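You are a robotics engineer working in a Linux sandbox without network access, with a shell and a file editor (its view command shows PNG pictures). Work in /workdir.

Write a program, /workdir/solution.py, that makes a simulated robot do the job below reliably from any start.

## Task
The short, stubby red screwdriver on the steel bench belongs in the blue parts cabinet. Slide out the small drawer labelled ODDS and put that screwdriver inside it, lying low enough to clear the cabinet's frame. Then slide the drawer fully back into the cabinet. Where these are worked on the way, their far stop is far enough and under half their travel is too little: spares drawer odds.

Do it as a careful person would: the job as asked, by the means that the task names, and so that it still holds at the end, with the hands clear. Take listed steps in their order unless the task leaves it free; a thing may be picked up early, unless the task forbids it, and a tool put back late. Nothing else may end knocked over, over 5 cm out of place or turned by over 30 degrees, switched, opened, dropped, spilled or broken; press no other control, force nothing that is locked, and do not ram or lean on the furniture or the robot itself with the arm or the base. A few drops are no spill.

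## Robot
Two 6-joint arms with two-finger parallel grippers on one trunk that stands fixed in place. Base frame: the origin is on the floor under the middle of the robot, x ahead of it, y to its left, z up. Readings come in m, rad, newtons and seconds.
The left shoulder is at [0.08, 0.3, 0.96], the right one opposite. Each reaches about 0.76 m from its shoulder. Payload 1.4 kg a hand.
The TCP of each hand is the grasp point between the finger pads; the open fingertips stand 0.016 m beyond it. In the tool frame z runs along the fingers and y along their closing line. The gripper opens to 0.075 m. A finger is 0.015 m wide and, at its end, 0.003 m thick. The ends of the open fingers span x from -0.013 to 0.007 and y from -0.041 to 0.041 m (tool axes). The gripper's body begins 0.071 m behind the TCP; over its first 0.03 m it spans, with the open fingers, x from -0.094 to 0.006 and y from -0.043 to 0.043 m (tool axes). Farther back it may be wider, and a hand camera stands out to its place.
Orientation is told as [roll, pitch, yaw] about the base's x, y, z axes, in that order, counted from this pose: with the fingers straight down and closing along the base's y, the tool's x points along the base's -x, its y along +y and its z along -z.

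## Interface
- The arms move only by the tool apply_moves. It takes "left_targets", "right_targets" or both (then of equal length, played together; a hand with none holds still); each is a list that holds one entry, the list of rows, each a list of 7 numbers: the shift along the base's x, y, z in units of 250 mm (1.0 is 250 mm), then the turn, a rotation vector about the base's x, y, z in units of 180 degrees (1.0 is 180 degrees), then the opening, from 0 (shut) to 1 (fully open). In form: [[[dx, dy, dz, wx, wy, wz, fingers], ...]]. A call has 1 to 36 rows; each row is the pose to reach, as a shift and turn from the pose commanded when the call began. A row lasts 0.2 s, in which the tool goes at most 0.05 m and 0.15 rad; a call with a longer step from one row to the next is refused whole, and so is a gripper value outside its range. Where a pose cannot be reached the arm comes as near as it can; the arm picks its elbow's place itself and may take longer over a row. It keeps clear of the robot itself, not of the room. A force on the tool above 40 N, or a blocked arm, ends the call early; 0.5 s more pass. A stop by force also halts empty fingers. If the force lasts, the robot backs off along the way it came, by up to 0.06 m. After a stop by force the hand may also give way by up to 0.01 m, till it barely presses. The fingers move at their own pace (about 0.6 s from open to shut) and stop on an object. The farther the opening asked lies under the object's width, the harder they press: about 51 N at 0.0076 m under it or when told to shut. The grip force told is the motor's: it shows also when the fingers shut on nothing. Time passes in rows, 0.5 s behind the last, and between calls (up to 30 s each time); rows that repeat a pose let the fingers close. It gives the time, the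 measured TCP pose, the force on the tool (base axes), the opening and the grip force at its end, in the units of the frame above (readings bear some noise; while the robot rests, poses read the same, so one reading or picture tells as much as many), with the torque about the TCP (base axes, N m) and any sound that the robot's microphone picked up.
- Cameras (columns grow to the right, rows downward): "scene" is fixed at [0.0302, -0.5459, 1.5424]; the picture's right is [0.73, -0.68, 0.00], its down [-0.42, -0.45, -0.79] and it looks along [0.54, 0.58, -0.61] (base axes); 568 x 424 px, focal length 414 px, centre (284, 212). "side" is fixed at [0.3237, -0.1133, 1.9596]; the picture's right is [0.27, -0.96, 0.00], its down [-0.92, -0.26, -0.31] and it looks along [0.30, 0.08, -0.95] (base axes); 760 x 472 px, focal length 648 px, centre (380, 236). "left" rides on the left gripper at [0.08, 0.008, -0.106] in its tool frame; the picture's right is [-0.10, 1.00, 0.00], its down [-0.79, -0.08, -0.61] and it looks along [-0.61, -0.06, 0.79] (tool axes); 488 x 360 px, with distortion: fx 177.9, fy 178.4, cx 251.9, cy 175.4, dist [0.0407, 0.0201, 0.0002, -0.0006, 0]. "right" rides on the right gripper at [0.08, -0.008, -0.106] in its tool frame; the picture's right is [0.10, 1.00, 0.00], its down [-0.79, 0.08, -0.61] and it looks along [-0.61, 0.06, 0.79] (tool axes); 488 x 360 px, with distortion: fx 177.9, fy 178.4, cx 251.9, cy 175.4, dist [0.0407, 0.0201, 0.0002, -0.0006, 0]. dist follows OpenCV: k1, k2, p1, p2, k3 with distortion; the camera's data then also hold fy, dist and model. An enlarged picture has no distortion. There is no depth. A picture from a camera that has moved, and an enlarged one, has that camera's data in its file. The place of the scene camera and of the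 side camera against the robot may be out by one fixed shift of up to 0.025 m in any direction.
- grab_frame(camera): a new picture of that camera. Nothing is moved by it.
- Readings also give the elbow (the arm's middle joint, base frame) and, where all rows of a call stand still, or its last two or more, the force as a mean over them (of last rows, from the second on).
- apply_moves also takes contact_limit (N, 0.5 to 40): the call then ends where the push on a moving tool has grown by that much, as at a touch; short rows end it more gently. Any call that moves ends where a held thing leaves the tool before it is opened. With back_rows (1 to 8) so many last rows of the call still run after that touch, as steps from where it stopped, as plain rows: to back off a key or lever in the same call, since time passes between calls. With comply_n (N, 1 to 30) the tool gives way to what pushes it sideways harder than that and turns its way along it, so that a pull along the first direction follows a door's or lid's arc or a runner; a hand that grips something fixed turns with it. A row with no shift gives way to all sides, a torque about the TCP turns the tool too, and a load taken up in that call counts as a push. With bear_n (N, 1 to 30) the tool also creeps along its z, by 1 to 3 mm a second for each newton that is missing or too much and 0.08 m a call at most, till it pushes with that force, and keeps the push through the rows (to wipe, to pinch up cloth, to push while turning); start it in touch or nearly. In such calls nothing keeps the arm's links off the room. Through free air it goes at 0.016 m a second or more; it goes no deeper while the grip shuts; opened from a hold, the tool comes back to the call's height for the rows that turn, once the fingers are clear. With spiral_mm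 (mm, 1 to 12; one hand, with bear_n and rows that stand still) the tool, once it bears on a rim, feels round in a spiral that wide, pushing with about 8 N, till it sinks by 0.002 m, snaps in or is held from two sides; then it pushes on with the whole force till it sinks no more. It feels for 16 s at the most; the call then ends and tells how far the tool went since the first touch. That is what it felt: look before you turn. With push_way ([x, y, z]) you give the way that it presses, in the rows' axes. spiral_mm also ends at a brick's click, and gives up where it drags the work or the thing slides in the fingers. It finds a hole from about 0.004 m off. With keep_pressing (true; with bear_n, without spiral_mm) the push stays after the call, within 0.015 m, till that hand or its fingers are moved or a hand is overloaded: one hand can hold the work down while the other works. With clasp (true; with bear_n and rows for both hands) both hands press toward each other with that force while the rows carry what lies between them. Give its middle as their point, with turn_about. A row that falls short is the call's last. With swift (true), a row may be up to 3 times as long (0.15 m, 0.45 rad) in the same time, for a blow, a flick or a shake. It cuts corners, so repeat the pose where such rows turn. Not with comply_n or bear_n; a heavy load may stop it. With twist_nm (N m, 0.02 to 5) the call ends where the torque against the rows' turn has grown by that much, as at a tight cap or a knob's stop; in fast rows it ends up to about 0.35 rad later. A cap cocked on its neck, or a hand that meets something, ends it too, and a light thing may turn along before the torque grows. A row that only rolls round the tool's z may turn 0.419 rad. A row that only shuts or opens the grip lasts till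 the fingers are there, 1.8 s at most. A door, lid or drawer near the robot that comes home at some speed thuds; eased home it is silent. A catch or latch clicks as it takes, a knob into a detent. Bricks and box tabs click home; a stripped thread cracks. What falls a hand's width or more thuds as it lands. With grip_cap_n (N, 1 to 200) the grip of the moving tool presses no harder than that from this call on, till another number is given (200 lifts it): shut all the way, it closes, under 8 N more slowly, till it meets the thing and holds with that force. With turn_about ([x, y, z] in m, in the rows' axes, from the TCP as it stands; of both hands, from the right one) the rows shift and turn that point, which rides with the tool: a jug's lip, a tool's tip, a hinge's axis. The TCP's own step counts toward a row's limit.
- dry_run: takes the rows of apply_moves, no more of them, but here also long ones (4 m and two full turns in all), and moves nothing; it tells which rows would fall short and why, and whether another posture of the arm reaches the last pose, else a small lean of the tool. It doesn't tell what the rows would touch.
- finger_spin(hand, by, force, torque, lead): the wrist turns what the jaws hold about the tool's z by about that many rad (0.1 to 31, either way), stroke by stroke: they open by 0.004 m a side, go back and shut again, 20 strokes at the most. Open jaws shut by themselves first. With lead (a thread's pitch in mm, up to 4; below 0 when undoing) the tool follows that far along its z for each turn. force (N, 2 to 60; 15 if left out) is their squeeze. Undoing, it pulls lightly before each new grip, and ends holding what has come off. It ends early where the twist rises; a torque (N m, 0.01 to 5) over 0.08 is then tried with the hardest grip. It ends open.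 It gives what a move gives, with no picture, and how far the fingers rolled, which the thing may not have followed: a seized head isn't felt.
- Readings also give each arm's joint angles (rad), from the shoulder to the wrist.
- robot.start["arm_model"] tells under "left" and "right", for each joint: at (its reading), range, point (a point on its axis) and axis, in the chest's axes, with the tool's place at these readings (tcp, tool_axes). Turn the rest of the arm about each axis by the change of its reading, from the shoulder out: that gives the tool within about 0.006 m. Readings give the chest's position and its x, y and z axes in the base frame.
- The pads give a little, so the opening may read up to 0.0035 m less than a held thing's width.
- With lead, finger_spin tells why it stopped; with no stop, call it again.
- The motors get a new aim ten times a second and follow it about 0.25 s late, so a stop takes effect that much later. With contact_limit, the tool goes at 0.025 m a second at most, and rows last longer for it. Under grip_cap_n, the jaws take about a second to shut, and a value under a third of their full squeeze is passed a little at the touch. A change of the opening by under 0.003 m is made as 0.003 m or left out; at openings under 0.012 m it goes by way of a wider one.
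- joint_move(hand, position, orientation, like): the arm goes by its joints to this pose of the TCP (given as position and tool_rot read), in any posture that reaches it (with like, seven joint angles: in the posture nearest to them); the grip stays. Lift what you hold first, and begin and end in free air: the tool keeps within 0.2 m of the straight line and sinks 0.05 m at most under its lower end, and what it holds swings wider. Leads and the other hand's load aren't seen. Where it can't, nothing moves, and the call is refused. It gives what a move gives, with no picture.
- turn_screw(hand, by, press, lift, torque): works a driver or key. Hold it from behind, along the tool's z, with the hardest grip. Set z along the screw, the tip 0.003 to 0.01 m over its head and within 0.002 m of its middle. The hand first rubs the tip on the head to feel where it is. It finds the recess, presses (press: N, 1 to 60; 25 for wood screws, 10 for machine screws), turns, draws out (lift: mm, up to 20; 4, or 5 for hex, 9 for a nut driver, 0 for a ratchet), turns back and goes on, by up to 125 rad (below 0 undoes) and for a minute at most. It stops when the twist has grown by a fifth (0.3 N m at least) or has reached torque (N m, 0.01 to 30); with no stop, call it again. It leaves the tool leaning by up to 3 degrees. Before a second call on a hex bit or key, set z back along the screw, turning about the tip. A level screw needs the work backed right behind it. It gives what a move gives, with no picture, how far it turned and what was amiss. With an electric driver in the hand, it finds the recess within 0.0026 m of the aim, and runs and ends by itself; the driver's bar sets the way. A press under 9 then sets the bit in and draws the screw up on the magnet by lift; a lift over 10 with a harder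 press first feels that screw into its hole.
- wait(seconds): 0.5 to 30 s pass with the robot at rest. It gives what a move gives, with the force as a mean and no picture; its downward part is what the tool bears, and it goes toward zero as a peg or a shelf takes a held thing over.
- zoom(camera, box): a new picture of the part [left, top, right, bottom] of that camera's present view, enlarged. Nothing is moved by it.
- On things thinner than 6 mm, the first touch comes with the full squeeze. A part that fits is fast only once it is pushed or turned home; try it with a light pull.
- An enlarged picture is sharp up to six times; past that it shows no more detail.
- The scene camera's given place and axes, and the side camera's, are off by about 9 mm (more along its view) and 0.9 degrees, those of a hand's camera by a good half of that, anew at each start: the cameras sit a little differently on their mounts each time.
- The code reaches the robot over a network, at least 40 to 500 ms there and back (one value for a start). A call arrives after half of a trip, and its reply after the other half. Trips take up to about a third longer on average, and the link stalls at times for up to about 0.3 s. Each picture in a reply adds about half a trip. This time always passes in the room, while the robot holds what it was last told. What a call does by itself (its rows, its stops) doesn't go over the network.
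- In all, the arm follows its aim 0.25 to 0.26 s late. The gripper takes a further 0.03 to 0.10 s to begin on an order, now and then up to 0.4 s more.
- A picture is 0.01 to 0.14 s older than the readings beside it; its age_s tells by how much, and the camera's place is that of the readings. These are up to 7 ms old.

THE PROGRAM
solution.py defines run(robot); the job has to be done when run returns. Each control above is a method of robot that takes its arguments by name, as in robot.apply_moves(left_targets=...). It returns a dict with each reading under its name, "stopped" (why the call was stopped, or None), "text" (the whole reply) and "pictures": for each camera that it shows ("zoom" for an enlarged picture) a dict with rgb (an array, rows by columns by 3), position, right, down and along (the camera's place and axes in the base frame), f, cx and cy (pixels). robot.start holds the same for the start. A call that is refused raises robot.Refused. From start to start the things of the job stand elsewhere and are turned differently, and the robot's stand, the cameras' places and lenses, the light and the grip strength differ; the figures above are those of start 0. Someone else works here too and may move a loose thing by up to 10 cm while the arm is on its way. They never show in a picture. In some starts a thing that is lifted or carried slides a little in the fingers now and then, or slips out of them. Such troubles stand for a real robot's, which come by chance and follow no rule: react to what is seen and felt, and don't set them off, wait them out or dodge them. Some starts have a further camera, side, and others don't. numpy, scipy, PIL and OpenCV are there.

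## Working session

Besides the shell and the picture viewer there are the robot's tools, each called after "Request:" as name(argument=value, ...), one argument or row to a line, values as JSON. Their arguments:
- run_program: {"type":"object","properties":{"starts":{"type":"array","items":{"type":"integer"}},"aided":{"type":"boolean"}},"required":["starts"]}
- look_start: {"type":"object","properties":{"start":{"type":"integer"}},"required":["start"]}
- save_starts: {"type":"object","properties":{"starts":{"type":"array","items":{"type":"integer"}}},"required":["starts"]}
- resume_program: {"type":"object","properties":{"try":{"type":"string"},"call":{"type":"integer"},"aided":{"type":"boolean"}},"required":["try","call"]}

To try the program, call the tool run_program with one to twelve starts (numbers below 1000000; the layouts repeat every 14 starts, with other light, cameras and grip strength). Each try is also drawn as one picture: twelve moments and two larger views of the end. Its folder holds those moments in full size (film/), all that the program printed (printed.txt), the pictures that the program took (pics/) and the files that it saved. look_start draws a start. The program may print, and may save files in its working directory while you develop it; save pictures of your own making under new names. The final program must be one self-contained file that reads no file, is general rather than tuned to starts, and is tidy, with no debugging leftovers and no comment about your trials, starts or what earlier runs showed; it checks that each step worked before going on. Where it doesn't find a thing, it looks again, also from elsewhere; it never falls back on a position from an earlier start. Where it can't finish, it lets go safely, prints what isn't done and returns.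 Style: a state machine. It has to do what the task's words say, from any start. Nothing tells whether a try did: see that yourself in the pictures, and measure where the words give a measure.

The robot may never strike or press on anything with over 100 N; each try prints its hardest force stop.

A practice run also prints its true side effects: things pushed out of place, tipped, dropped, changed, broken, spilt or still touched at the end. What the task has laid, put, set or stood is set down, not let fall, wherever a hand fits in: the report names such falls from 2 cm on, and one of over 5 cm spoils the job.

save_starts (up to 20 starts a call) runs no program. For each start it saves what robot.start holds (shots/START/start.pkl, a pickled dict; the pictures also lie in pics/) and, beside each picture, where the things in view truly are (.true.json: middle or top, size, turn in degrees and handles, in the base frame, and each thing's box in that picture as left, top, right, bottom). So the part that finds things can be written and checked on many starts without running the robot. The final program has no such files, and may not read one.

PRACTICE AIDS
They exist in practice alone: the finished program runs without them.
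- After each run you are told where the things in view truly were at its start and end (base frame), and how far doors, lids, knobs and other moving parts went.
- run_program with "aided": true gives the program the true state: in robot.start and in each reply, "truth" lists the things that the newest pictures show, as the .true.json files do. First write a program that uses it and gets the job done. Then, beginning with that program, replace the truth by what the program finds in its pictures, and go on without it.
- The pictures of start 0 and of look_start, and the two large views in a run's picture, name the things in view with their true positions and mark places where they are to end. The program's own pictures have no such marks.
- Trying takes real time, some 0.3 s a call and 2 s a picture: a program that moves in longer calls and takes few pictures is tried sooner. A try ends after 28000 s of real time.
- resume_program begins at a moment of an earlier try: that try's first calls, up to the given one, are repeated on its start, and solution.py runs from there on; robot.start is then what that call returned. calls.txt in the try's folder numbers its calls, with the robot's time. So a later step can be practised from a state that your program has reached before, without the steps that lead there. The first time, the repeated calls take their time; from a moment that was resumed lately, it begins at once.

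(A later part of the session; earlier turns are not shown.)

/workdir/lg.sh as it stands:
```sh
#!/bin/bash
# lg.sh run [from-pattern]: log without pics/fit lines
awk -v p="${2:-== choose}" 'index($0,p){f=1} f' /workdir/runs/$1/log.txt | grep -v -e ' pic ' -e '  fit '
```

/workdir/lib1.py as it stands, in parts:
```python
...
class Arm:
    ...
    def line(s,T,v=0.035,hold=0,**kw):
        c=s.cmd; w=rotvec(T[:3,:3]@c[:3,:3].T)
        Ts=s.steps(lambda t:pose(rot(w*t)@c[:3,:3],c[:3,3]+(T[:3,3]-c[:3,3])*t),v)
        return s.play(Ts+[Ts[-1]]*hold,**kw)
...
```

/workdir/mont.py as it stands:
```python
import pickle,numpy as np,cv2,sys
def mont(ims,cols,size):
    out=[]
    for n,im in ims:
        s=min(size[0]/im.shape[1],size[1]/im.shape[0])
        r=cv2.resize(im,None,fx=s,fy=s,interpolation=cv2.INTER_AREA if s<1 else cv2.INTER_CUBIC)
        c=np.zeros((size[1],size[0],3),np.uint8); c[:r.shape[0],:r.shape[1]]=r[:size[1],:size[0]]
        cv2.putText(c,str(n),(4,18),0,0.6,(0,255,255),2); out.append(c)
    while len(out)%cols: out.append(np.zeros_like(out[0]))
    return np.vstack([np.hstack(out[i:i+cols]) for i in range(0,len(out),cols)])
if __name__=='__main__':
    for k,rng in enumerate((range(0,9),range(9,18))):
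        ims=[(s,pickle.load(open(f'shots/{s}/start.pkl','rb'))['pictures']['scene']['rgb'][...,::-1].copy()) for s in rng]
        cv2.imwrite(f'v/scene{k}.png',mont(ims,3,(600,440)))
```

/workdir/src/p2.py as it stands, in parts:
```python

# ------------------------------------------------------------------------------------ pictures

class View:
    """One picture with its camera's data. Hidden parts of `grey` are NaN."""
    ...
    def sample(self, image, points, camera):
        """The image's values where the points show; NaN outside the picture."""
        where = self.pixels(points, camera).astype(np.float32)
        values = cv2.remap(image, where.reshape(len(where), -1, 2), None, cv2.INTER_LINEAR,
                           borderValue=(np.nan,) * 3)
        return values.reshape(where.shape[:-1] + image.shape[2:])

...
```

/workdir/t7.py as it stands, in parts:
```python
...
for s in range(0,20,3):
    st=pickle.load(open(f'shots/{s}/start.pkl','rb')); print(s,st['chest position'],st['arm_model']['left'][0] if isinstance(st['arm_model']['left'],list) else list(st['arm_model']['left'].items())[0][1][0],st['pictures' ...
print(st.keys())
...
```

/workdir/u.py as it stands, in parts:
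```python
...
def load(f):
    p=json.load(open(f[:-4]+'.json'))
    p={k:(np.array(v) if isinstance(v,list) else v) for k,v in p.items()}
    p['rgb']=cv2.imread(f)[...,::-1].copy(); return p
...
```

View /workdir/runs/007_start19/film.png

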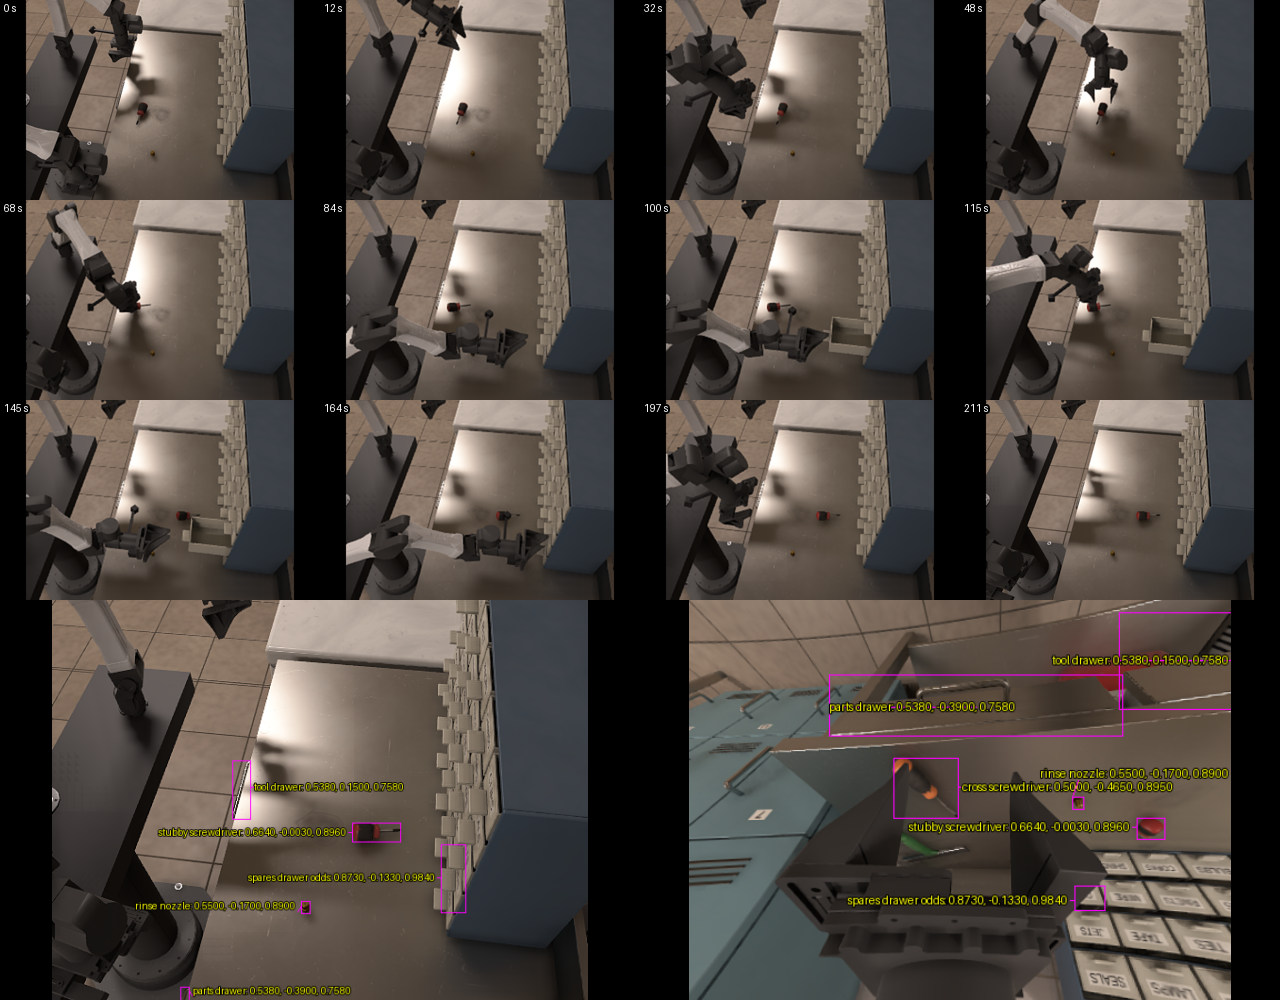

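```bash
cd /workdir
for s in 20 15 16; do echo "#### $s"; ./lg.sh 007_start$s '== put_in' | grep -v '      \.' | cut -c1-150; done
```

```text
#### 20
== put_in
  load 0.685 [ 0.2  0.6 -0.1] [ 0.   2.8 -1.3]
  placing 0.014 0.009 0.013 [14.  0.  3.] 20.0 87.5 [-57.3   9.8  31.7]
  route 2 0
  learn right [-0.2  0.6  0.3] [-0.5  4.1 -4.3] [0.2 0.2 0.2]
  load 0.467 [-2.1 -1.1  4.4] [  0.   13.8 -12.1]
  placing 0.007 0.005 0.025 [7. 0. 0.] 10.0 87.5 [-69.3   1.1  29.3]
  lower 0.066 [-5.5 -0.2 81.4] [-7.8 -3.1 -2.7]
  lower 0.05 [-0.6  1.2 56. ] [ 0.  -0.1  2. ]
  lower 0.034 [-0.5 -0.7 32.4] [-3.1 -1.4  0.5]
  lower 0.018 [ 0.7 -0.4 19.6] [-3.9 -0.8  1.1]
  lower 0.007 [ 0.6 -0.1  7.8] [ 0.6 -0.1  1.5]
  lower 0 [ 1.2 -0.3  3. ] [-3.7 -0.9  1.5]
  lower 0 [0.8 0.2 3.2] [3. 1. 2.]
  lower 0 [0.7 0.5 3.1] [1.8 0.9 2.2]
  lower 0 [0.5 0.6 2.9] [1.  0.1 0.3]
== check_drawer
  view 1.825 55.62
  route 1 0
  learn right [ 0.  -0.6 -0.2] [-0.1  2.4  3.5] [0.6 1.2 0.5]
  in drawer 0.545 [-46.4  28.7 -21.5] -1.294 0.545 [-46.4  28.9 -21.5] -0.87
== shut_drawer
  route 2 0
  learn right [-0.  -0.1 -0.4] [ 1.3 -2.3 -0.5] [0.4 1.  0.6]
  tab 0.006 [0.7 0.3 0.3] [-4.5 -1.5  1.1]
  slide 40.0 86.952 [  0.5 -23.9] [-9.7 -2.7  0.8] 0.006 None
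  slide 40.0 45.535 [  0.8 -23.3] [-9.2 -2.9  1. ] 0.006 None
  slide 40.0 6.027 [  0.8 -22.6] [-9.3 -2.3  0.3] 0.006 None
  slide 2.027 3.806 [  0.7 -22.6] [-10.   -2.2   0.8] 0.006 None
  slide 1.5 1.582 [  0.8 -22.7] [-12.4  -3.5  -0.7] 0.006 None
  slide 1.5 0.57 [  0.9 -22.6] [-10.9  -2.9   0.6] 0.006 None
  slide 1.5 -0.441 [  1. -23.] [-17.8  -4.5   0.6] 0.006 None
  slide 1.5 -0.345 [  1.3 -22.3] [-6.1 -0.9  1.3] 0.006 stopped in row 2 (right hand): the force on the tool passed its limit at 40 N (the readings ar
  learn right [-0.   0.2 -0.3] [ 0.5 -0.3 -2.1] [0.4 1.  0.6]
  opening -0.215
  route 1 0
#### 15
== put_in
  load 0.691 [-0.6  0.3  2.6] [-0.   0.4  0.8]
  placing 0.01 0.009 0.027 [14.  0.  0.] -30.0 80.0 [-54.6 -13.1  24.3]
  route 3 0
  learn left [ 0.2 -0.1 -0.2] [-1.1 -1.4 -4.6] [1.7 1.4 2.2]
  load 0.577 [-0.8 -0.1  0.1] [-0.   2.2  0.7]
  placing 0.009 0.008 0.029 [10.  0.  0.] -25.0 80.0 [-57.3 -11.1  23.8]
  lower 0.066 [-6.3 -0.6 87. ] [-0.3  0.4  0.6]
  lower 0.05 [ 0.   0.5 49.8] [-0.8 -0.2  1.8]
  lower 0.034 [ 1.3 -0.3 29.9] [ 2.1 -1.7  2. ]
  lower 0.018 [ 0.4 -0.2 10. ] [ 4.1 -1.5  0.5]
  lower 0.007 [ 0.8 -0.5  7. ] [ 3.8 -2.5 -0.1]
  lower 0 [ 1.7 -1.2  3.4] [ 6.8 -2.2  1.4]
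  lower 0 [ 0.9 -0.4  3.3] [ 6.8 -3.4  1.3]
  lower 0 [ 0.6 -0.5  3. ] [ 2.  -0.9 -1.6]
  lower 0 [-0.3  0.7  1.8] [-1.1  1.1 -1.8]
== check_drawer
  view 1.857 59.036
  route 1 0
  learn left [-0.2 -0.5 -0.2] [-3.2 -2.1  1.2] [0.4 0.6 0.2]
  in drawer 0.524 [-51.6  -9.3 -21.5] -25.799 0.526 [-51.9  -9.4 -21.5] -26.387
== shut_drawer
  route 2 0
  learn left [-0.  -0.1  0.3] [1.1 1.1 3.1] [0.4 0.3 0.5]
  tab 0.006 [0.2 0.5 0. ] [-3.7  2.5  0.9]
  slide 40.0 86.602 [  0.7 -23.9] [-9.   5.3  1.7] 0.006 None
  slide 40.0 45.95 [  0.8 -23.5] [-9.3  3.9  2.1] 0.006 None
  slide 40.0 5.959 [ -0.  -22.6] [-9.6  5.7  0.4] 0.006 None
  slide 1.959 4.012 [ -0.4 -22.4] [-6.7  3.3  0.4] 0.006 None
  slide 1.5 3.107 [  0.  -22.5] [-10.2   5.2   0.9] 0.006 None
  slide 1.5 0.934 [ -0.1 -22.4] [-9.8  5.5  0. ] 0.006 None
  slide 1.5 0.179 [  0.6 -22.7] [-15.3   7.    2.2] 0.006 None
  slide 1.5 -0.124 [  1.  -22.9] [-21.6   9.4   1.6] 0.006 None
  learn left [0.  0.3 0.1] [-0.1  0.  -3. ] [0.3 0.3 0.3]
  opening 0.452
  route 1 0
#### 16
== put_in
  load 0.591 [-0.6 -0.1  1.2] [0.  0.5 0.3]
  placing 0.011 0.008 0.015 [14.  0.  0.] -25.0 82.5 [-54.8 -10.9  24.6]
  route 2 0
  learn left [-0.   0.8  0.3] [ 1.7 -0.8 -5. ] [0.9 0.7 0.7]
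  load 0.536 [-1.1  0.   0.7] [0.  1.9 0.9]
  placing 0.01 0.007 0.017 [14.  0.  0.] -25.0 82.5 [-55.8  -9.6  23.9]
  lower 0.066 [-6.5  0.2 88.5] [-3.4  0.2 -0.9]
  lower 0.05 [ 1.1 -0.5 53.7] [-3.1  0.7 -0.7]
  lower 0.034 [ 0.6  0.1 33.4] [ 1.7 -0.4  1.6]
  lower 0.018 [ 0.1 -0.9 18.9] [ 5.6 -2.1  1.6]
  lower 0.007 [0.1 0.5 5.3] [ 0.4 -0.5  1.7]
  lower 0 [0.  0.4 2.7] [ 0.  -0.4  1.3]
  lower 0 [ 0.3 -0.4  0.1] [-0.5  1.1  1.4]
== check_drawer
  view 1.845 57.688
  route 1 0
  learn left [-0.  -0.7 -0.1] [-0.  -3.8  3.7] [0.3 0.2 0.2]
  in drawer 0.556 [-48.9 -13.4 -21.5] -25.447 0.551 [-49.  -13.3 -21.5] -25.019
== shut_drawer
  route 2 0
  learn left [0.1 0.  0. ] [1.1 1.5 0.5] [0.4 0.3 0.5]
  tab 0.006 [-0.3 -0.4  0.5] [-4.7  1.1  2. ]
  slide 40.0 87.498 [ -0.3 -23.5] [-7.6  3.1  0.7] 0.006 None
  slide 40.0 47.176 [ -0.1 -23.3] [-9.5  4.5  0.7] 0.006 None
  slide 40.0 5.225 [  0.2 -22.6] [-15.    6.3   1.4] 0.006 None
  slide 1.5 3.923 [ -0.3 -22.6] [-14.3   7.6   1.8] 0.006 None
  slide 1.5 2.433 [ -0.1 -22.4] [-8.   4.5  1.5] 0.006 None
  slide 1.5 0.819 [ -0.2 -22.4] [-10.1   4.2   0.6] 0.006 None
  slide 1.5 0.015 [ -0.2 -22.9] [-15.9   6.6   1.2] 0.006 None
  slide 1.5 -0.086 [ -0.1 -23. ] [-18.8   7.4   1.4] 0.006 None
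  learn left [-0.   0.3 -0.1] [ 0.1  0.3 -2.4] [0.2 0.2 0.2]
  opening 0.649
  route 1 0
```

Request:
run_program(
  starts=[21,22,23,24,25,26,27],
)

```text
start 21: the program ran to its end; ended at 190 s after 109 calls; force stops 0; side effects: none; picture: runs/008_start21/film.png
truly, at the start (base frame, m): spares drawer odds middle [0.823, 0.018, 0.984], slid to 0.0 (shut 0.0, open 0.125); stubby screwdriver middle [0.522, 0.203, 0.896], turned 13.0 degrees; cross screwdriver middle [0.45, -0.286, 0.895], turned 20.0 degrees; tool drawer middle [0.488, 0.3, 0.758], slid to 0.0 (shut 0.0, open 0.384); parts drawer middle [0.488, -0.24, 0.758], slid to 0.0 (shut 0.0, open 0.384); rinse nozzle middle [0.5, -0.02, 0.89], turned 132.0 degrees; squeegee middle [0.71, -0.396, 0.892], turned -70.0 degrees
truly, at the end (base frame, m): spares drawer odds middle [0.822, 0.018, 0.984], slid to 0.0004 (shut 0.0, open 0.125); stubby screwdriver middle [0.851, 0.0, 0.983], turned -16.0 degrees; cross screwdriver middle [0.45, -0.286, 0.895], turned 20.0 degrees; tool drawer middle [0.488, 0.3, 0.758], slid to 0.0 (shut 0.0, open 0.384); parts drawer middle [0.488, -0.24, 0.758], slid to 0.0 (shut 0.0, open 0.384); rinse nozzle middle [0.5, -0.02, 0.89], turned 132.0 degrees
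truly, parts that move: spares drawer odds slides from 0 (shut) to 125 (open) mm: 0 at the start, 0 to 125 on the way, 0.4 at the end; tool drawer slides from 0 (shut) to 384 (open) mm: 0 at the start, 0 to 0 on the way, 0 at the end; parts drawer slides from 0 (shut) to 384 (open) mm: 0 at the start, 0 to 0 on the way, 0 at the end; spares drawer lamps slides from 0 (shut) to 125 (open) mm: 0 at the start, 0 to 0 on the way, 0 at the end; spares drawer tape slides from 0 (shut) to 125 (open) mm: 0 at the start, 0 to 0 on the way, 0 at the end; spares drawer springs slides from 0 (shut) to 125 (open) mm: 0 at the start, 0 to 0 on the way, 0 at the end; spares drawer o-rings slides from 0 (shut) to 125 (open) mm: 0 at the start, 0 to 0 on the way, 0 at the end; spares drawer ties slides from 0 (shut) to 125 (open) mm: 0 at the start, 0 to 0 on the way, 0 at the end
Done: the screwdriver lies in the ODDS drawer, and the drawer is shut.

start 22: the program ran to its end; ended at 165 s after 104 calls; force stops 0; side effects: none; picture: runs/008_start22/film.png
truly, at the start (base frame, m): spares drawer odds middle [0.873, -0.133, 0.984], slid to 0.0 (shut 0.0, open 0.125); stubby screwdriver middle [0.468, 0.069, 0.896], turned 79.0 degrees; cross screwdriver middle [0.5, -0.246, 0.895], turned 20.0 degrees; rinse nozzle middle [0.55, -0.17, 0.89], turned 132.0 degrees; parts drawer middle [0.538, -0.39, 0.758], slid to 0.0 (shut 0.0, open 0.384); tool drawer middle [0.538, 0.15, 0.758], slid to 0.0 (shut 0.0, open 0.384)
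truly, at the end (base frame, m): spares drawer odds middle [0.872, -0.133, 0.984], slid to 0.0004 (shut 0.0, open 0.125); stubby screwdriver middle [0.88, -0.101, 0.981], turned 10.0 degrees; cross screwdriver middle [0.5, -0.246, 0.895], turned 20.0 degrees; rinse nozzle middle [0.55, -0.17, 0.89], turned 132.0 degrees; parts drawer middle [0.538, -0.39, 0.758], slid to 0.0 (shut 0.0, open 0.384); tool drawer middle [0.538, 0.15, 0.758], slid to 0.0 (shut 0.0, open 0.384)
truly, parts that move: spares drawer odds slides from 0 (shut) to 125 (open) mm: 0 at the start, 0 to 125 on the way, 0.4 at the end; parts drawer slides from 0 (shut) to 384 (open) mm: 0 at the start, 0 to 0 on the way, 0 at the end; tool drawer slides from 0 (shut) to 384 (open) mm: 0 at the start, 0 to 0 on the way, 0 at the end; spares drawer washers slides from 0 (shut) to 125 (open) mm: 0 at the start, 0 to 0 on the way, 0 at the end; spares drawer springs slides from 0 (shut) to 125 (open) mm: 0 at the start, 0 to 0 on the way, 0 at the end; spares drawer pins slides from 0 (shut) to 125 (open) mm: 0 at the start, 0 to 0 on the way, 0 at the end; spares drawer feet slides from 0 (shut) to 125 (open) mm: 0 at the start, 0 to 0 on the way, 0 at the end; spares drawer ties slides from 0 (shut) to 125 (open) mm: 0 at the start, 0 to 0 on the way, 0 at the end
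Done: the screwdriver lies in the ODDS drawer, and the drawer is shut.

start 23: the program ran to its end; ended at 219 s after 141 calls; force stops 0; side effects: none; picture: runs/008_start23/film.png
truly, at the start (base frame, m): spares drawer odds middle [0.823, 0.018, 0.984], slid to 0.0 (shut 0.0, open 0.125); stubby screwdriver middle [0.543, 0.072, 0.896], turned -151.0 degrees; cross screwdriver middle [0.491, -0.22, 0.895], turned 20.0 degrees; tool drawer middle [0.488, 0.3, 0.758], slid to 0.0 (shut 0.0, open 0.384); parts drawer middle [0.488, -0.24, 0.758], slid to 0.0 (shut 0.0, open 0.384); rinse nozzle middle [0.5, -0.02, 0.89], turned 132.0 degrees
truly, at the end (base frame, m): spares drawer odds middle [0.823, 0.018, 0.984], slid to -0.0 (shut 0.0, open 0.125); stubby screwdriver middle [0.84, 0.024, 0.981], turned -30.0 degrees; cross screwdriver middle [0.491, -0.22, 0.895], turned 20.0 degrees; tool drawer middle [0.488, 0.3, 0.758], slid to 0.0 (shut 0.0, open 0.384); parts drawer middle [0.488, -0.24, 0.758], slid to 0.0 (shut 0.0, open 0.384); rinse nozzle middle [0.5, -0.02, 0.89], turned 132.0 degrees
truly, parts that move: spares drawer odds slides from 0 (shut) to 125 (open) mm: 0 at the start, 0 to 125 on the way, -0 at the end; tool drawer slides from 0 (shut) to 384 (open) mm: 0 at the start, 0 to 0 on the way, 0 at the end; parts drawer slides from 0 (shut) to 384 (open) mm: 0 at the start, 0 to 0 on the way, 0 at the end; spares drawer lamps slides from 0 (shut) to 125 (open) mm: 0 at the start, 0 to 0 on the way, 0 at the end; spares drawer tape slides from 0 (shut) to 125 (open) mm: 0 at the start, 0 to 0 on the way, 0 at the end; spares drawer springs slides from 0 (shut) to 125 (open) mm: 0 at the start, 0 to 0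 on the way, 0 at the end; spares drawer o-rings slides from 0 (shut) to 125 (open) mm: 0 at the start, 0 to 0 on the way, 0 at the end; spares drawer ties slides from 0 (shut) to 125 (open) mm: 0 at the start, 0 to 0 on the way, 0 at the end
take_shaft: the screwdriver slipped out of the jaws
Done: the screwdriver lies in the ODDS drawer, and the drawer is shut.

start 24: the program ran to its end; ended at 186 s after 108 calls; force stops 0; side effects: none; picture: runs/008_start24/film.png
truly, at the start (base frame, m): spares drawer odds middle [0.873, -0.133, 0.984], slid to 0.0 (shut 0.0, open 0.125); stubby screwdriver middle [0.496, -0.079, 0.896], turned 24.0 degrees; spares drawer odds top [0.87, -0.132, 0.966], turned -90.0 degrees; cross screwdriver middle [0.5, -0.407, 0.895], turned 20.0 degrees; rinse nozzle middle [0.55, -0.17, 0.89], turned 132.0 degrees; parts drawer middle [0.538, -0.39, 0.758], slid to 0.0 (shut 0.0, open 0.384); tool drawer middle [0.538, 0.15, 0.758], slid to 0.0 (shut 0.0, open 0.384)
truly, at the end (base frame, m): spares drawer odds middle [0.873, -0.133, 0.984], slid to 0.0002 (shut 0.0, open 0.125); stubby screwdriver middle [0.894, -0.11, 0.983], turned 24.0 degrees; spares drawer odds top [0.87, -0.132, 0.966], turned -90.0 degrees; cross screwdriver middle [0.5, -0.407, 0.895], turned 20.0 degrees; rinse nozzle middle [0.55, -0.17, 0.89], turned 132.0 degrees; parts drawer middle [0.538, -0.39, 0.758], slid to 0.0 (shut 0.0, open 0.384); tool drawer middle [0.538, 0.15, 0.758], slid to 0.0 (shut 0.0, open 0.384)
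truly, parts that move: spares drawer odds slides from 0 (shut) to 125 (open) mm: 0 at the start, 0 to 125 on the way, 0.2 at the end; parts drawer slides from 0 (shut) to 384 (open) mm: 0 at the start, 0 to 0 on the way, 0 at the end; tool drawer slides from 0 (shut) to 384 (open) mm: 0 at the start, 0 to 0 on the way, 0 at the end; spares drawer washers slides from 0 (shut) to 125 (open) mm: 0 at the start, 0 to 0 on the way, 0 at the end; spares drawer pins slides from 0 (shut) to 125 (open) mm: 0 at the start, 0 to 0 on the way, 0 at the end; spares drawer springs slides from 0 (shut) to 125 (open) mm: 0 at the start, 0 to 0 on the way, 0 at the end; spares drawer seals slides from 0 (shut) to 125 (open) mm: 0 at the start, 0 to 0 on the way, 0 at the end; spares drawer jets slides from 0 (shut) to 125 (open) mm: -0 at the start, -0 to -0 on the way, -0 at the end
Done: the screwdriver lies in the ODDS drawer, and the drawer is shut.

start 25: the program ran to its end; ended at 214 s after 130 calls; force stops 0; side effects: none; picture: runs/008_start25/film.png
truly, at the start (base frame, m): spares drawer odds middle [0.873, -0.133, 0.984], slid to 0.0 (shut 0.0, open 0.125); stubby screwdriver middle [0.569, -0.022, 0.896], turned 19.0 degrees; cross screwdriver middle [0.5, -0.32, 0.895], turned 20.0 degrees; rinse nozzle middle [0.55, -0.17, 0.89], turned 132.0 degrees; parts drawer middle [0.538, -0.39, 0.758], slid to 0.0 (shut 0.0, open 0.384); tool drawer middle [0.538, 0.15, 0.758], slid to 0.0 (shut 0.0, open 0.384)
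truly, at the end (base frame, m): spares drawer odds middle [0.872, -0.133, 0.984], slid to 0.0006 (shut 0.0, open 0.125); stubby screwdriver middle [0.9, -0.111, 0.983], turned 23.0 degrees; cross screwdriver middle [0.5, -0.32, 0.895], turned 20.0 degrees; rinse nozzle middle [0.55, -0.17, 0.89], turned 132.0 degrees; parts drawer middle [0.538, -0.39, 0.758], slid to 0.0 (shut 0.0, open 0.384); tool drawer middle [0.538, 0.15, 0.758], slid to 0.0 (shut 0.0, open 0.384)
truly, parts that move: spares drawer odds slides from 0 (shut) to 125 (open) mm: 0 at the start, 0 to 125 on the way, 0.6 at the end; parts drawer slides from 0 (shut) to 384 (open) mm: 0 at the start, 0 to 0 on the way, 0 at the end; tool drawer slides from 0 (shut) to 384 (open) mm: 0 at the start, 0 to 0 on the way, 0 at the end; spares drawer washers slides from 0 (shut) to 125 (open) mm: 0 at the start, 0 to 0 on the way, 0 at the end; spares drawer springs slides from 0 (shut) to 125 (open) mm: 0 at the start, 0 to 0 on the way, 0 at the end; spares drawer pins slides from 0 (shut) to 125 (open) mm: 0 at the start, 0 to 0 on the way, 0 at the end; spares drawer ties slides from 0 (shut) to 125 (open) mm: 0 at the start, 0 to 0 on the way, 0 at the end; spares drawer seals slides from 0 (shut) to 125 (open) mm: 0 at the start, 0 to 0 on the way, 0 at the end
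Done: the screwdriver lies in the ODDS drawer, and the drawer is shut.

start 26: the program ran to its end; ended at 216 s after 130 calls; force stops 0; side effects: none; picture: runs/008_start26/film.png
truly, at the start (base frame, m): spares drawer odds middle [0.873, -0.133, 0.984], slid to 0.0 (shut 0.0, open 0.125); stubby screwdriver middle [0.493, 0.142, 0.896], turned 177.0 degrees; cross screwdriver middle [0.5, -0.3, 0.895], turned 20.0 degrees; rinse nozzle middle [0.55, -0.17, 0.89], turned 132.0 degrees; parts drawer middle [0.538, -0.39, 0.758], slid to 0.0 (shut 0.0, open 0.384); tool drawer middle [0.538, 0.15, 0.758], slid to 0.0 (shut 0.0, open 0.384)
truly, at the end (base frame, m): spares drawer odds middle [0.873, -0.133, 0.984], slid to 0.0001 (shut 0.0, open 0.125); stubby screwdriver middle [0.88, -0.121, 0.983], turned 32.0 degrees; cross screwdriver middle [0.5, -0.3, 0.895], turned 20.0 degrees; rinse nozzle middle [0.55, -0.17, 0.89], turned 132.0 degrees; parts drawer middle [0.538, -0.39, 0.758], slid to 0.0 (shut 0.0, open 0.384)
truly, parts that move: spares drawer odds slides from 0 (shut) to 125 (open) mm: 0 at the start, 0 to 125 on the way, 0.1 at the end; parts drawer slides from 0 (shut) to 384 (open) mm: 0 at the start, 0 to 0 on the way, 0 at the end; tool drawer slides from 0 (shut) to 384 (open) mm: 0 at the start, 0 to 0 on the way, 0 at the end; spares drawer washers slides from 0 (shut) to 125 (open) mm: 0 at the start, 0 to 0 on the way, 0 at the end; spares drawer springs slides from 0 (shut) to 125 (open) mm: 0 at the start, 0 to 0 on the way, 0 at the end; spares drawer pins slides from 0 (shut) to 125 (open) mm: 0 at the start, 0 to 0 on the way, 0 at the end; spares drawer feet slides from 0 (shut) to 125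 (open) mm: 0 at the start, 0 to 0 on the way, 0 at the end; spares drawer ties slides from 0 (shut) to 125 (open) mm: 0 at the start, 0 to 0 on the way, 0 at the end
Done: the screwdriver lies in the ODDS drawer, and the drawer is shut.

start 27: the program ran to its end; ended at 188 s after 132 calls; force stops 0; side effects: none; picture: runs/008_start27/film.png
truly, at the start (base frame, m): spares drawer odds middle [0.873, -0.133, 0.984], slid to 0.0 (shut 0.0, open 0.125); stubby screwdriver middle [0.632, 0.007, 0.896], turned 29.0 degrees; cross screwdriver middle [0.5, -0.272, 0.895], turned 20.0 degrees; parts drawer middle [0.538, -0.39, 0.758], slid to 0.0 (shut 0.0, open 0.384); rinse nozzle middle [0.55, -0.17, 0.89], turned 132.0 degrees; tool drawer middle [0.538, 0.15, 0.758], slid to 0.0 (shut 0.0, open 0.384)
truly, at the end (base frame, m): spares drawer odds middle [0.872, -0.133, 0.984], slid to 0.0006 (shut 0.0, open 0.125); stubby screwdriver middle [0.883, -0.122, 0.983], turned 20.0 degrees; cross screwdriver middle [0.5, -0.272, 0.895], turned 20.0 degrees; rinse nozzle middle [0.55, -0.17, 0.89], turned 132.0 degrees; parts drawer middle [0.538, -0.39, 0.758], slid to 0.0 (shut 0.0, open 0.384); tool drawer middle [0.538, 0.15, 0.758], slid to 0.0 (shut 0.0, open 0.384)
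truly, parts that move: spares drawer odds slides from 0 (shut) to 125 (open) mm: 0 at the start, 0 to 125 on the way, 0.6 at the end; parts drawer slides from 0 (shut) to 384 (open) mm: 0 at the start, 0 to 0 on the way, 0 at the end; tool drawer slides from 0 (shut) to 384 (open) mm: 0 at the start, 0 to 0 on the way, 0 at the end; spares drawer washers slides from 0 (shut) to 125 (open) mm: 0 at the start, 0 to 0 on the way, 0 at the end; spares drawer springs slides from 0 (shut) to 125 (open) mm: 0 at the start, 0 to 0 on the way, 0 at the end; spares drawer pins slides from 0 (shut) to 125 (open) mm: 0 at the start, 0 to 0 on the way, 0 at the end; spares drawer feet slides from 0 (shut) to 125 (open) mm: 0 at the start, 0 to 0 on the way, 0 at the end; spares drawer ties slides from 0 (shut) to 125 (open) mm: 0 at the start, 0 to 0 on the way, 0 at the end
Done: the screwdriver lies in the ODDS drawer, and the drawer is shut.
```

```bash
cd /workdir && cp -r src src_v2 && ./lg.sh 008_start23 '== take_shaft' | cut -c1-170 | head -75; grep -h -e '  load' runs/00[78]_*/log.txt; grep -h 'turn ' runs/00[78]_*/log.txt | grep -v -e cost -e ==
```

```text
== take_shaft
  route 3 0
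      . l 115.7 [-3.3  0.8 38.4] [-4.6 -1.4 -2.9] 44.0 
      . l 117.3 [-2.2  0.7  8.7] [-1.  -0.4  0.8] 44.0 
  learn left [ 0.3  0.4 -0. ] [2.4 4.1 1.9] [1.  0.9 1.2]
  sight 0.635 [-348.7  182.6 -107.5] -75.393 8.0
      . l 120.1 [2.2 0.2 2.3] [-3.1  0.1  0.4] 44.0 
  sight 0.602 [-349.3  182.9 -107.5] -75.759 8.0
      . l 122.6 [ 0.2 -1.5  0.8] [0.2 0.4 1.5] 44.0 
      . l 123.8 [-0.7  0.3 -1. ] [1.6 1.6 2.1] 44.0 
  lower 0.013 [-2.6  7.6  9.7] [1.6 1.6 2.1]
      . l 124.9 [0.9 1.5 0.2] [-0.3  1.2  1.6] 44.0 
  lower 0.005 [0.2 4.3 4.3] [-0.3  1.2  1.6]
      . l 125.9 [-0.4 -0.1  0.1] [-0.1  0.   1. ] 44.0 
  lower 0 [-0.4 -0.1  0.1] [-0.1  0.   1. ]
      . l 127.3 [0.  0.1 0. ] [-0.4  0.6  1.6] 5.1 
      . l 129.6 [ -2.8   0.7 -11.7] [ 0.1  0.6 -0.1] 0.0 stopped in row 7 (left hand): the held thing left the tool; the commanded pose is now the measured one
!! the screwdriver slipped out of the jaws
== recover
      . l 131.0 [0.1 0.2 0. ] [-0.9  0.9  0.7] 20.0 
== choose
== search
  route 1 0
      . l 134.8 [-0.5 -0.7  0. ] [-2.5  2.7 -2.8] 20.0 
  learn left [-0.5  0.   0.4] [-1.7 -1.4  1.1] [0.5 1.1 0.9]
  spot 0.581 [-348.5  173.6 -107.5] -77.187
== choose
  direct cost 0.05
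== take_shaft
  route 1 0
      . l 140.4 [ 1.  -0.2 -0. ] [ 2.8 -1.3  0.5] 44.0 
  learn left [ 0.5 -0.  -0.6] [2.7 3.2 0.2] [1.2 1.  1.4]
  sight 0.661 [-348.   175.8 -107.5] -75.259 8.0
      . l 143.0 [1.  0.1 5.1] [ 2.  -0.3  2.4] 44.0 
      . l 144.0 [-0.5 -0.1 -2.3] [-1.6  1.2 -0.2] 44.0 
  sight 0.631 [-348.8  175.4 -107.5] -75.741 8.0
      . l 146.1 [ 0.6 -0.1  2.9] [-0.2  0.6  2.4] 44.0 
      . l 147.3 [ 0.3  0.3 -0.5] [0.5 0.8 1.4] 44.0 
  lower 0.013 [-1.5  7.5 10.2] [0.5 0.8 1.4]
      . l 148.3 [-0.7 -0.3 -0.4] [3.4 1.3 1.5] 44.0 
  lower 0.005 [-1.4  2.5  3.7] [3.4 1.3 1.5]
      . l 149.4 [-0.3  0.7  0.4] [0.5 0.6 2.5] 44.0 
  lower 0 [-0.3  0.7  0.4] [0.5 0.6 2.5]
      . l 151.0 [-0.1  0.  -0.7] [1.4 0.8 1.7] 5.1 
      . l 153.1 [ -3.8   0.8 -12.8] [ 0.9 -0.2 -3.1] 5.1 
== put_in
  load 0.632 [-0.9 -0.4  3.9] [0.  1.2 1. ]
  placing 0.017 0.009 0.027 [10.  0.  6.] -30.0 82.5 [-63.9  -9.5  28. ]
  route 3 0
      . l 160.8 [0.4 1.3 5.4] [-2.3  2.  -1.5] 5.0 
  learn left [ 0.3  0.9 -0. ] [-0.2  1.3 -3.1] [0.8 0.8 0.7]
  load 0.57 [-2.7  0.5  2.5] [ 0.  12.   7.1]
  placing 0.013 0.009 0.027 [7. 0. 6.] -25.0 80.0 [-67.7  -2.3  26.6]
      . l 163.8 [ 4.  -1.6 -7.6] [ 3.8 -0.3 -1.2] 5.0 
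      . l 165.0 [ 2.3 -1.9 -9.2] [ 6.5 -3.3  0.8] 5.0 
      . l 166.2 [-0.5  0.2  1.3] [ 4.8 -2.5  0.6] 5.0 
      . l 167.8 [-7.1  0.9 20. ] [-0.3  1.3  1.6] 5.0 
  lower 0.066 [-7.   0.9 86.1] [-0.3  1.3  1.6]
      . l 169.9 [ 0.4  0.1 -1.3] [ 0.6 -1.3  0.8] 5.0 
  lower 0.05 [ 0.3  0.1 48.7] [ 0.6 -1.3  0.8]
      . l 171.3 [ 0.4 -0.2 -0.1] [ 0.3 -1.   0.6] 5.0 
  lower 0.034 [ 0.4 -0.1 33.9] [ 0.3 -1.   0.6]
      . l 172.7 [ 0.5  0.7 -1.3] [ 0.5 -1.2  1.1] 5.0 
  lower 0.018 [ 0.5  0.7 16.7] [ 0.5 -1.2  1.1]
      . l 173.9 [ 0.6 -0.2  1.3] [ 1.5 -1.   1.6] 5.0 
  lower 0.007 [ 0.6 -0.2  8.3] [ 1.5 -1.   1.6]
      . l 175.2 [ 0.5 -0.5 -0.2] [-0.4  0.6  0.6] 5.0 
  lower 0 [ 0.5 -0.5 -0.2] [-0.4  0.6  0.6]
      . l 176.8 [ 0.1  0.2 -0.1] [-0.1  0.2  1.4] 17.0 
      . l 178.6 [ 2.2 -1.3 -1.4] [-0.9  1.9 -0.9] 17.0 
      . l 180.2 [  2.1   2.5 -10.3] [-2.5  1.5 -4.4] 17.0 
== check_drawer
  view 1.845 57.688
  route 1 0
      . l 185.7 [-2.1 -1.8 11.7] [ 9.2 -3.9  5. ] 74.7 
  load 0.644 [-1.4  1.4  3. ] [-0.  3.  2.]
  load 0.568 [ 0.9 -0.7  1. ] [ 0.  -4.  -3.9]
  load 0.691 [-0.6  0.3  2.6] [-0.   0.4  0.8]
  load 0.577 [-0.8 -0.1  0.1] [-0.   2.2  0.7]
  load 0.591 [-0.6 -0.1  1.2] [0.  0.5 0.3]
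  load 0.536 [-1.1  0.   0.7] [0.  1.9 0.9]
  load 0.549 [-0.6 -0.1  2.6] [-0.   0.7 -1. ]
  load 0.579 [-3.8  0.4  0.8] [-0.  15.9  4.3]
  load 0.702 [-0.3  0.7  1. ] [-0.   1.   0.2]
  load 0.685 [ 0.2  0.6 -0.1] [ 0.   2.8 -1.3]
  load 0.467 [-2.1 -1.1  4.4] [  0.   13.8 -12.1]
  load 0.687 [-0.8 -0.2  1.5] [-0.   1.2  1.9]
  load 0.596 [-0.4 -0.4 -0.4] [ 0.   0.6 -1.4]
  load 0.678 [-1.3 -0.5  2.8] [-0.   2.9  0.2]
  load 0.593 [-1.  -0.1 -0.4] [-0.   4.1 -0. ]
  load 0.632 [-0.9 -0.4  3.9] [0.  1.2 1. ]
  load 0.57 [-2.7  0.5  2.5] [ 0.  12.   7.1]
  load 0.686 [-1.2 -0.4  1.1] [-0.   1.1 -0.7]
  load 0.588 [ 1.7 -0.5  2. ] [-0.  -2.5 -3.2]
  load 0.658 [-0.6 -0.2 -1.4] [0.  4.6 0.4]
  load 0.519 [ 3.8 -0.3  3.5] [-0.  -5.  -2.4]
  load 0.69 [-1.3 -0.2  3. ] [-0.   1.   0.6]
  load 0.506 [-4.   0.3 -1.9] [-0.  18.9  2. ]
  load 0.725 [-2.4  0.3  1.5] [0.  8.9 0.5]
  load 0.599 [-1.5  0.7  1.7] [-0.   3.7  1.9]
  turn left 180.0 45.0 0.0 [-350.  220. -123.] 74.515
  turn left 0.0 37.5 0.0 [-260.   60. -123.] -28.558
  turn left 0.0 37.5 0.0 [-230.  140. -123.] -17.025
  turn right 0.0 45.0 0.0 [-290.   60. -123.] 26.355
  turn left 0.0 37.5 0.0 [-200.  180. -123.] -11.241
  turn left 12.0 37.5 12.0 [-350.  140. -123.] 23.002
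  turn left 0.0 30.0 0.0 [-350.  100. -123.] 9.737
  turn left 125.076 19.452 12.0 [-350.  180. -123.] -61.777
  turn right 0.0 37.5 0.0 [-290.   60. -123.] 27.16
  turn left 180.0 37.5 0.0 [-350.  140. -123.] 83.588
  turn right 0.0 45.0 0.0 [-290.   60. -123.] 27.704
```

```bash
cd /workdir && cat dev.py t16.py t15.py; ls runs/007_start17 runs/007_start17/film; cat runs/007_start17/calls.txt | sed -n 30,50p | cut -c1-150
```

```text
import os,glob,pickle
_d=os.path.dirname(os.path.abspath(__file__))
for _f in sorted(glob.glob(_d+'/src/p?.py'))+[_d+'/src/dbg.py']:
    exec(compile(open(_f).read(),_f,'exec'))
from mont import mont
def kept(run):
    d=pickle.load(open(f'{_d}/runs/{run}/data.pkl','rb'))
    for k in d['kept']:
        v=View.__new__(View); v.__dict__.update(k['view']); v.rgb=v.rgb.astype(np.float32); v.grey=cv2.cvtColor(v.rgb,cv2.COLOR_RGB2GRAY); k['view']=v
    return d
def bgr(v): return np.nan_to_num(v.rgb)[...,::-1].astype(np.uint8).copy()
from dev import *
import dev; dev.note=lambda *a:None
class Fake:
    start=pickle.load(open('shots/0/start.pkl','rb')); Refused=KeyError
for nm,o in(('A',[.751,.018,1.003]),('B',[.801,-.133,1.003])):
    o=np.array(o); room=Room(); room.cells=grid(range(6),range(-1,4)); arms=[Arm(Fake,n,room) for n in('left','right')]
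    for a in arms: a.errors[6:9]=-o
    G,sk,c=handle_grasps(); print(nm,'feasible yaws of 12; cols y=-.2...3')
    for x in np.arange(.38,o[0]-.05,.04):
        row=[]
        for y in np.arange(-.2,.31,.05):
            n=0
            for yaw in range(0,360,30):
                f=on_bench(room,lying(np.array([x,y,.8955])-o,yaw)); n+=min(grasp_cost(a,f@G,HANDLE_APPROACH).min() for a in arms)<np.inf
            row.append(int(n))
        print(round(x,2),row)
from dev import *
import sys,re
ims=[]
for run in sys.argv[2:]:
    K=kept(run)['kept']; L=open(f'runs/{run}/log.txt').read()
    part=L[L.index('== '+sys.argv[1]):]; part=part[:part.find('==',3)]
    for i in re.findall(r'pic (\d+)',part): ims.append((f'{run[4:]} {i}',bgr(K[int(i)]['view'])))
cv2.imwrite('v/a.png',mont(ims,4,(488,360)))
runs/007_start17:
calls.txt
data.pkl
film
film.png
log.txt
pics
printed.txt
solution.py

runs/007_start17/film:
00_0s.png
01_5s.png
02_18s.png
03_25s.png
04_41s.png
05_47s.png
06_62s.png
07_67s.png
08_80s.png
09_87s.png
10_99s.png
11_102s.png
30 37.2 s apply_moves
31 41.1 s apply_moves
32 41.2 s zoom
33 41.5 s zoom
34 44.2 s apply_moves
35 44.3 s zoom
36 47.3 s apply_moves
37 48.3 s apply_moves
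38 49.3 s apply_moves
39 50.4 s apply_moves
40 51.8 s apply_moves
41 54.5 s apply_moves
42 56.0 s apply_moves
43 58.8 s apply_moves
44 58.9 s zoom
45 59.2 s grab_frame
46 59.3 s zoom
47 62.1 s apply_moves
48 63.1 s apply_moves
49 63.2 s zoom
50 63.5 s grab_frame
```

```bash
cd /workdir && python3 -c "
import cv2,numpy as np
rows=[]
for r in ['007_start18','007_start20','008_start23','008_start26','008_start25','008_start27']:
    rows.append(cv2.imread(f'runs/{r}/overlays.png')[:,:600])
im=np.vstack([np.hstack(rows[i:i+2]) for i in (0,2,4)])
cv2.imwrite('v/a.png',im)"; ls runs/007_start18/pics | head -5
```

```text
000_left.json
000_left.png
000_right.json
000_right.png
000_scene.json
```

View /workdir/v/a.png

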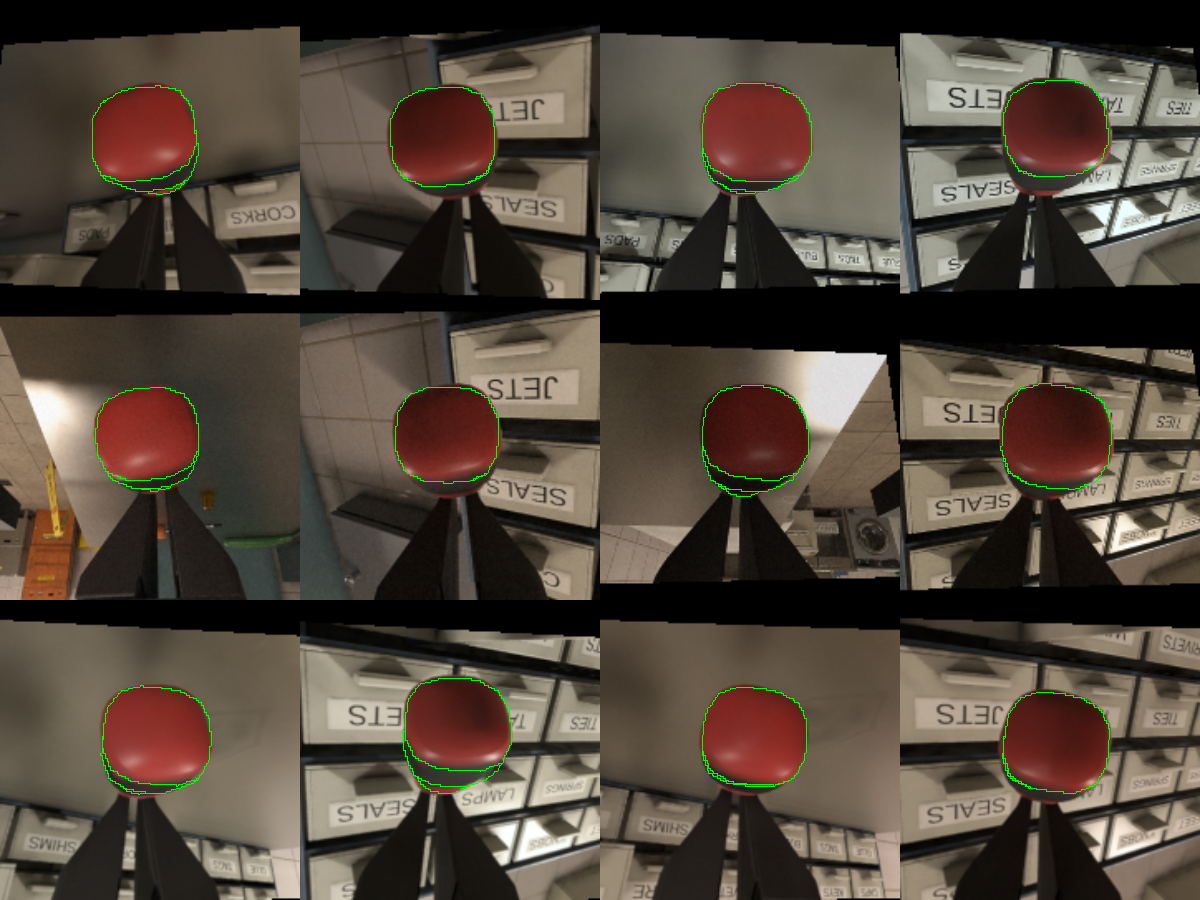

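```bash
cd /workdir && cat > t17.py <<'E'
from dev import *
ims=[]
for s in (5,1,0,6,9,12):
    st=pickle.load(open(f'shots/{s}/start.pkl','rb'))
    p=st['pictures'].get('side') or st['pictures']['scene']
    v=View(p); x,y=np.meshgrid(np.arange(.9,.15,-.002),np.arange(.6,-.7,-.002),indexing='ij')
    im=np.nan_to_num(v.sample(v.rgb,np.stack([x,y,0*x+.88],-1),v.told_pose))[...,::-1].astype(np.uint8).copy()
    for xx in np.arange(.2,.9,.1):
        r=int((.9-xx)/.002); cv2.line(im,(0,r),(25,r),(0,255,0),1); cv2.putText(im,f'{xx:.1f}',(28,r+4),0,.4,(0,255,0))
    for yy in np.arange(-.6,.61,.2):
        c=int((.6-yy)/.002); cv2.putText(im,f'{yy:.1f}',(c-10,370),0,.4,(0,255,0))
    cv2.putText(im,str(s),(600,20),0,.6,(0,255,255),2); ims.append(im)
cv2.imwrite('v/a.png',np.vstack([np.hstack(ims[i:i+2]) for i in (0,2,4)]))
E
python3 t17.py
```

```text
(no output)
```

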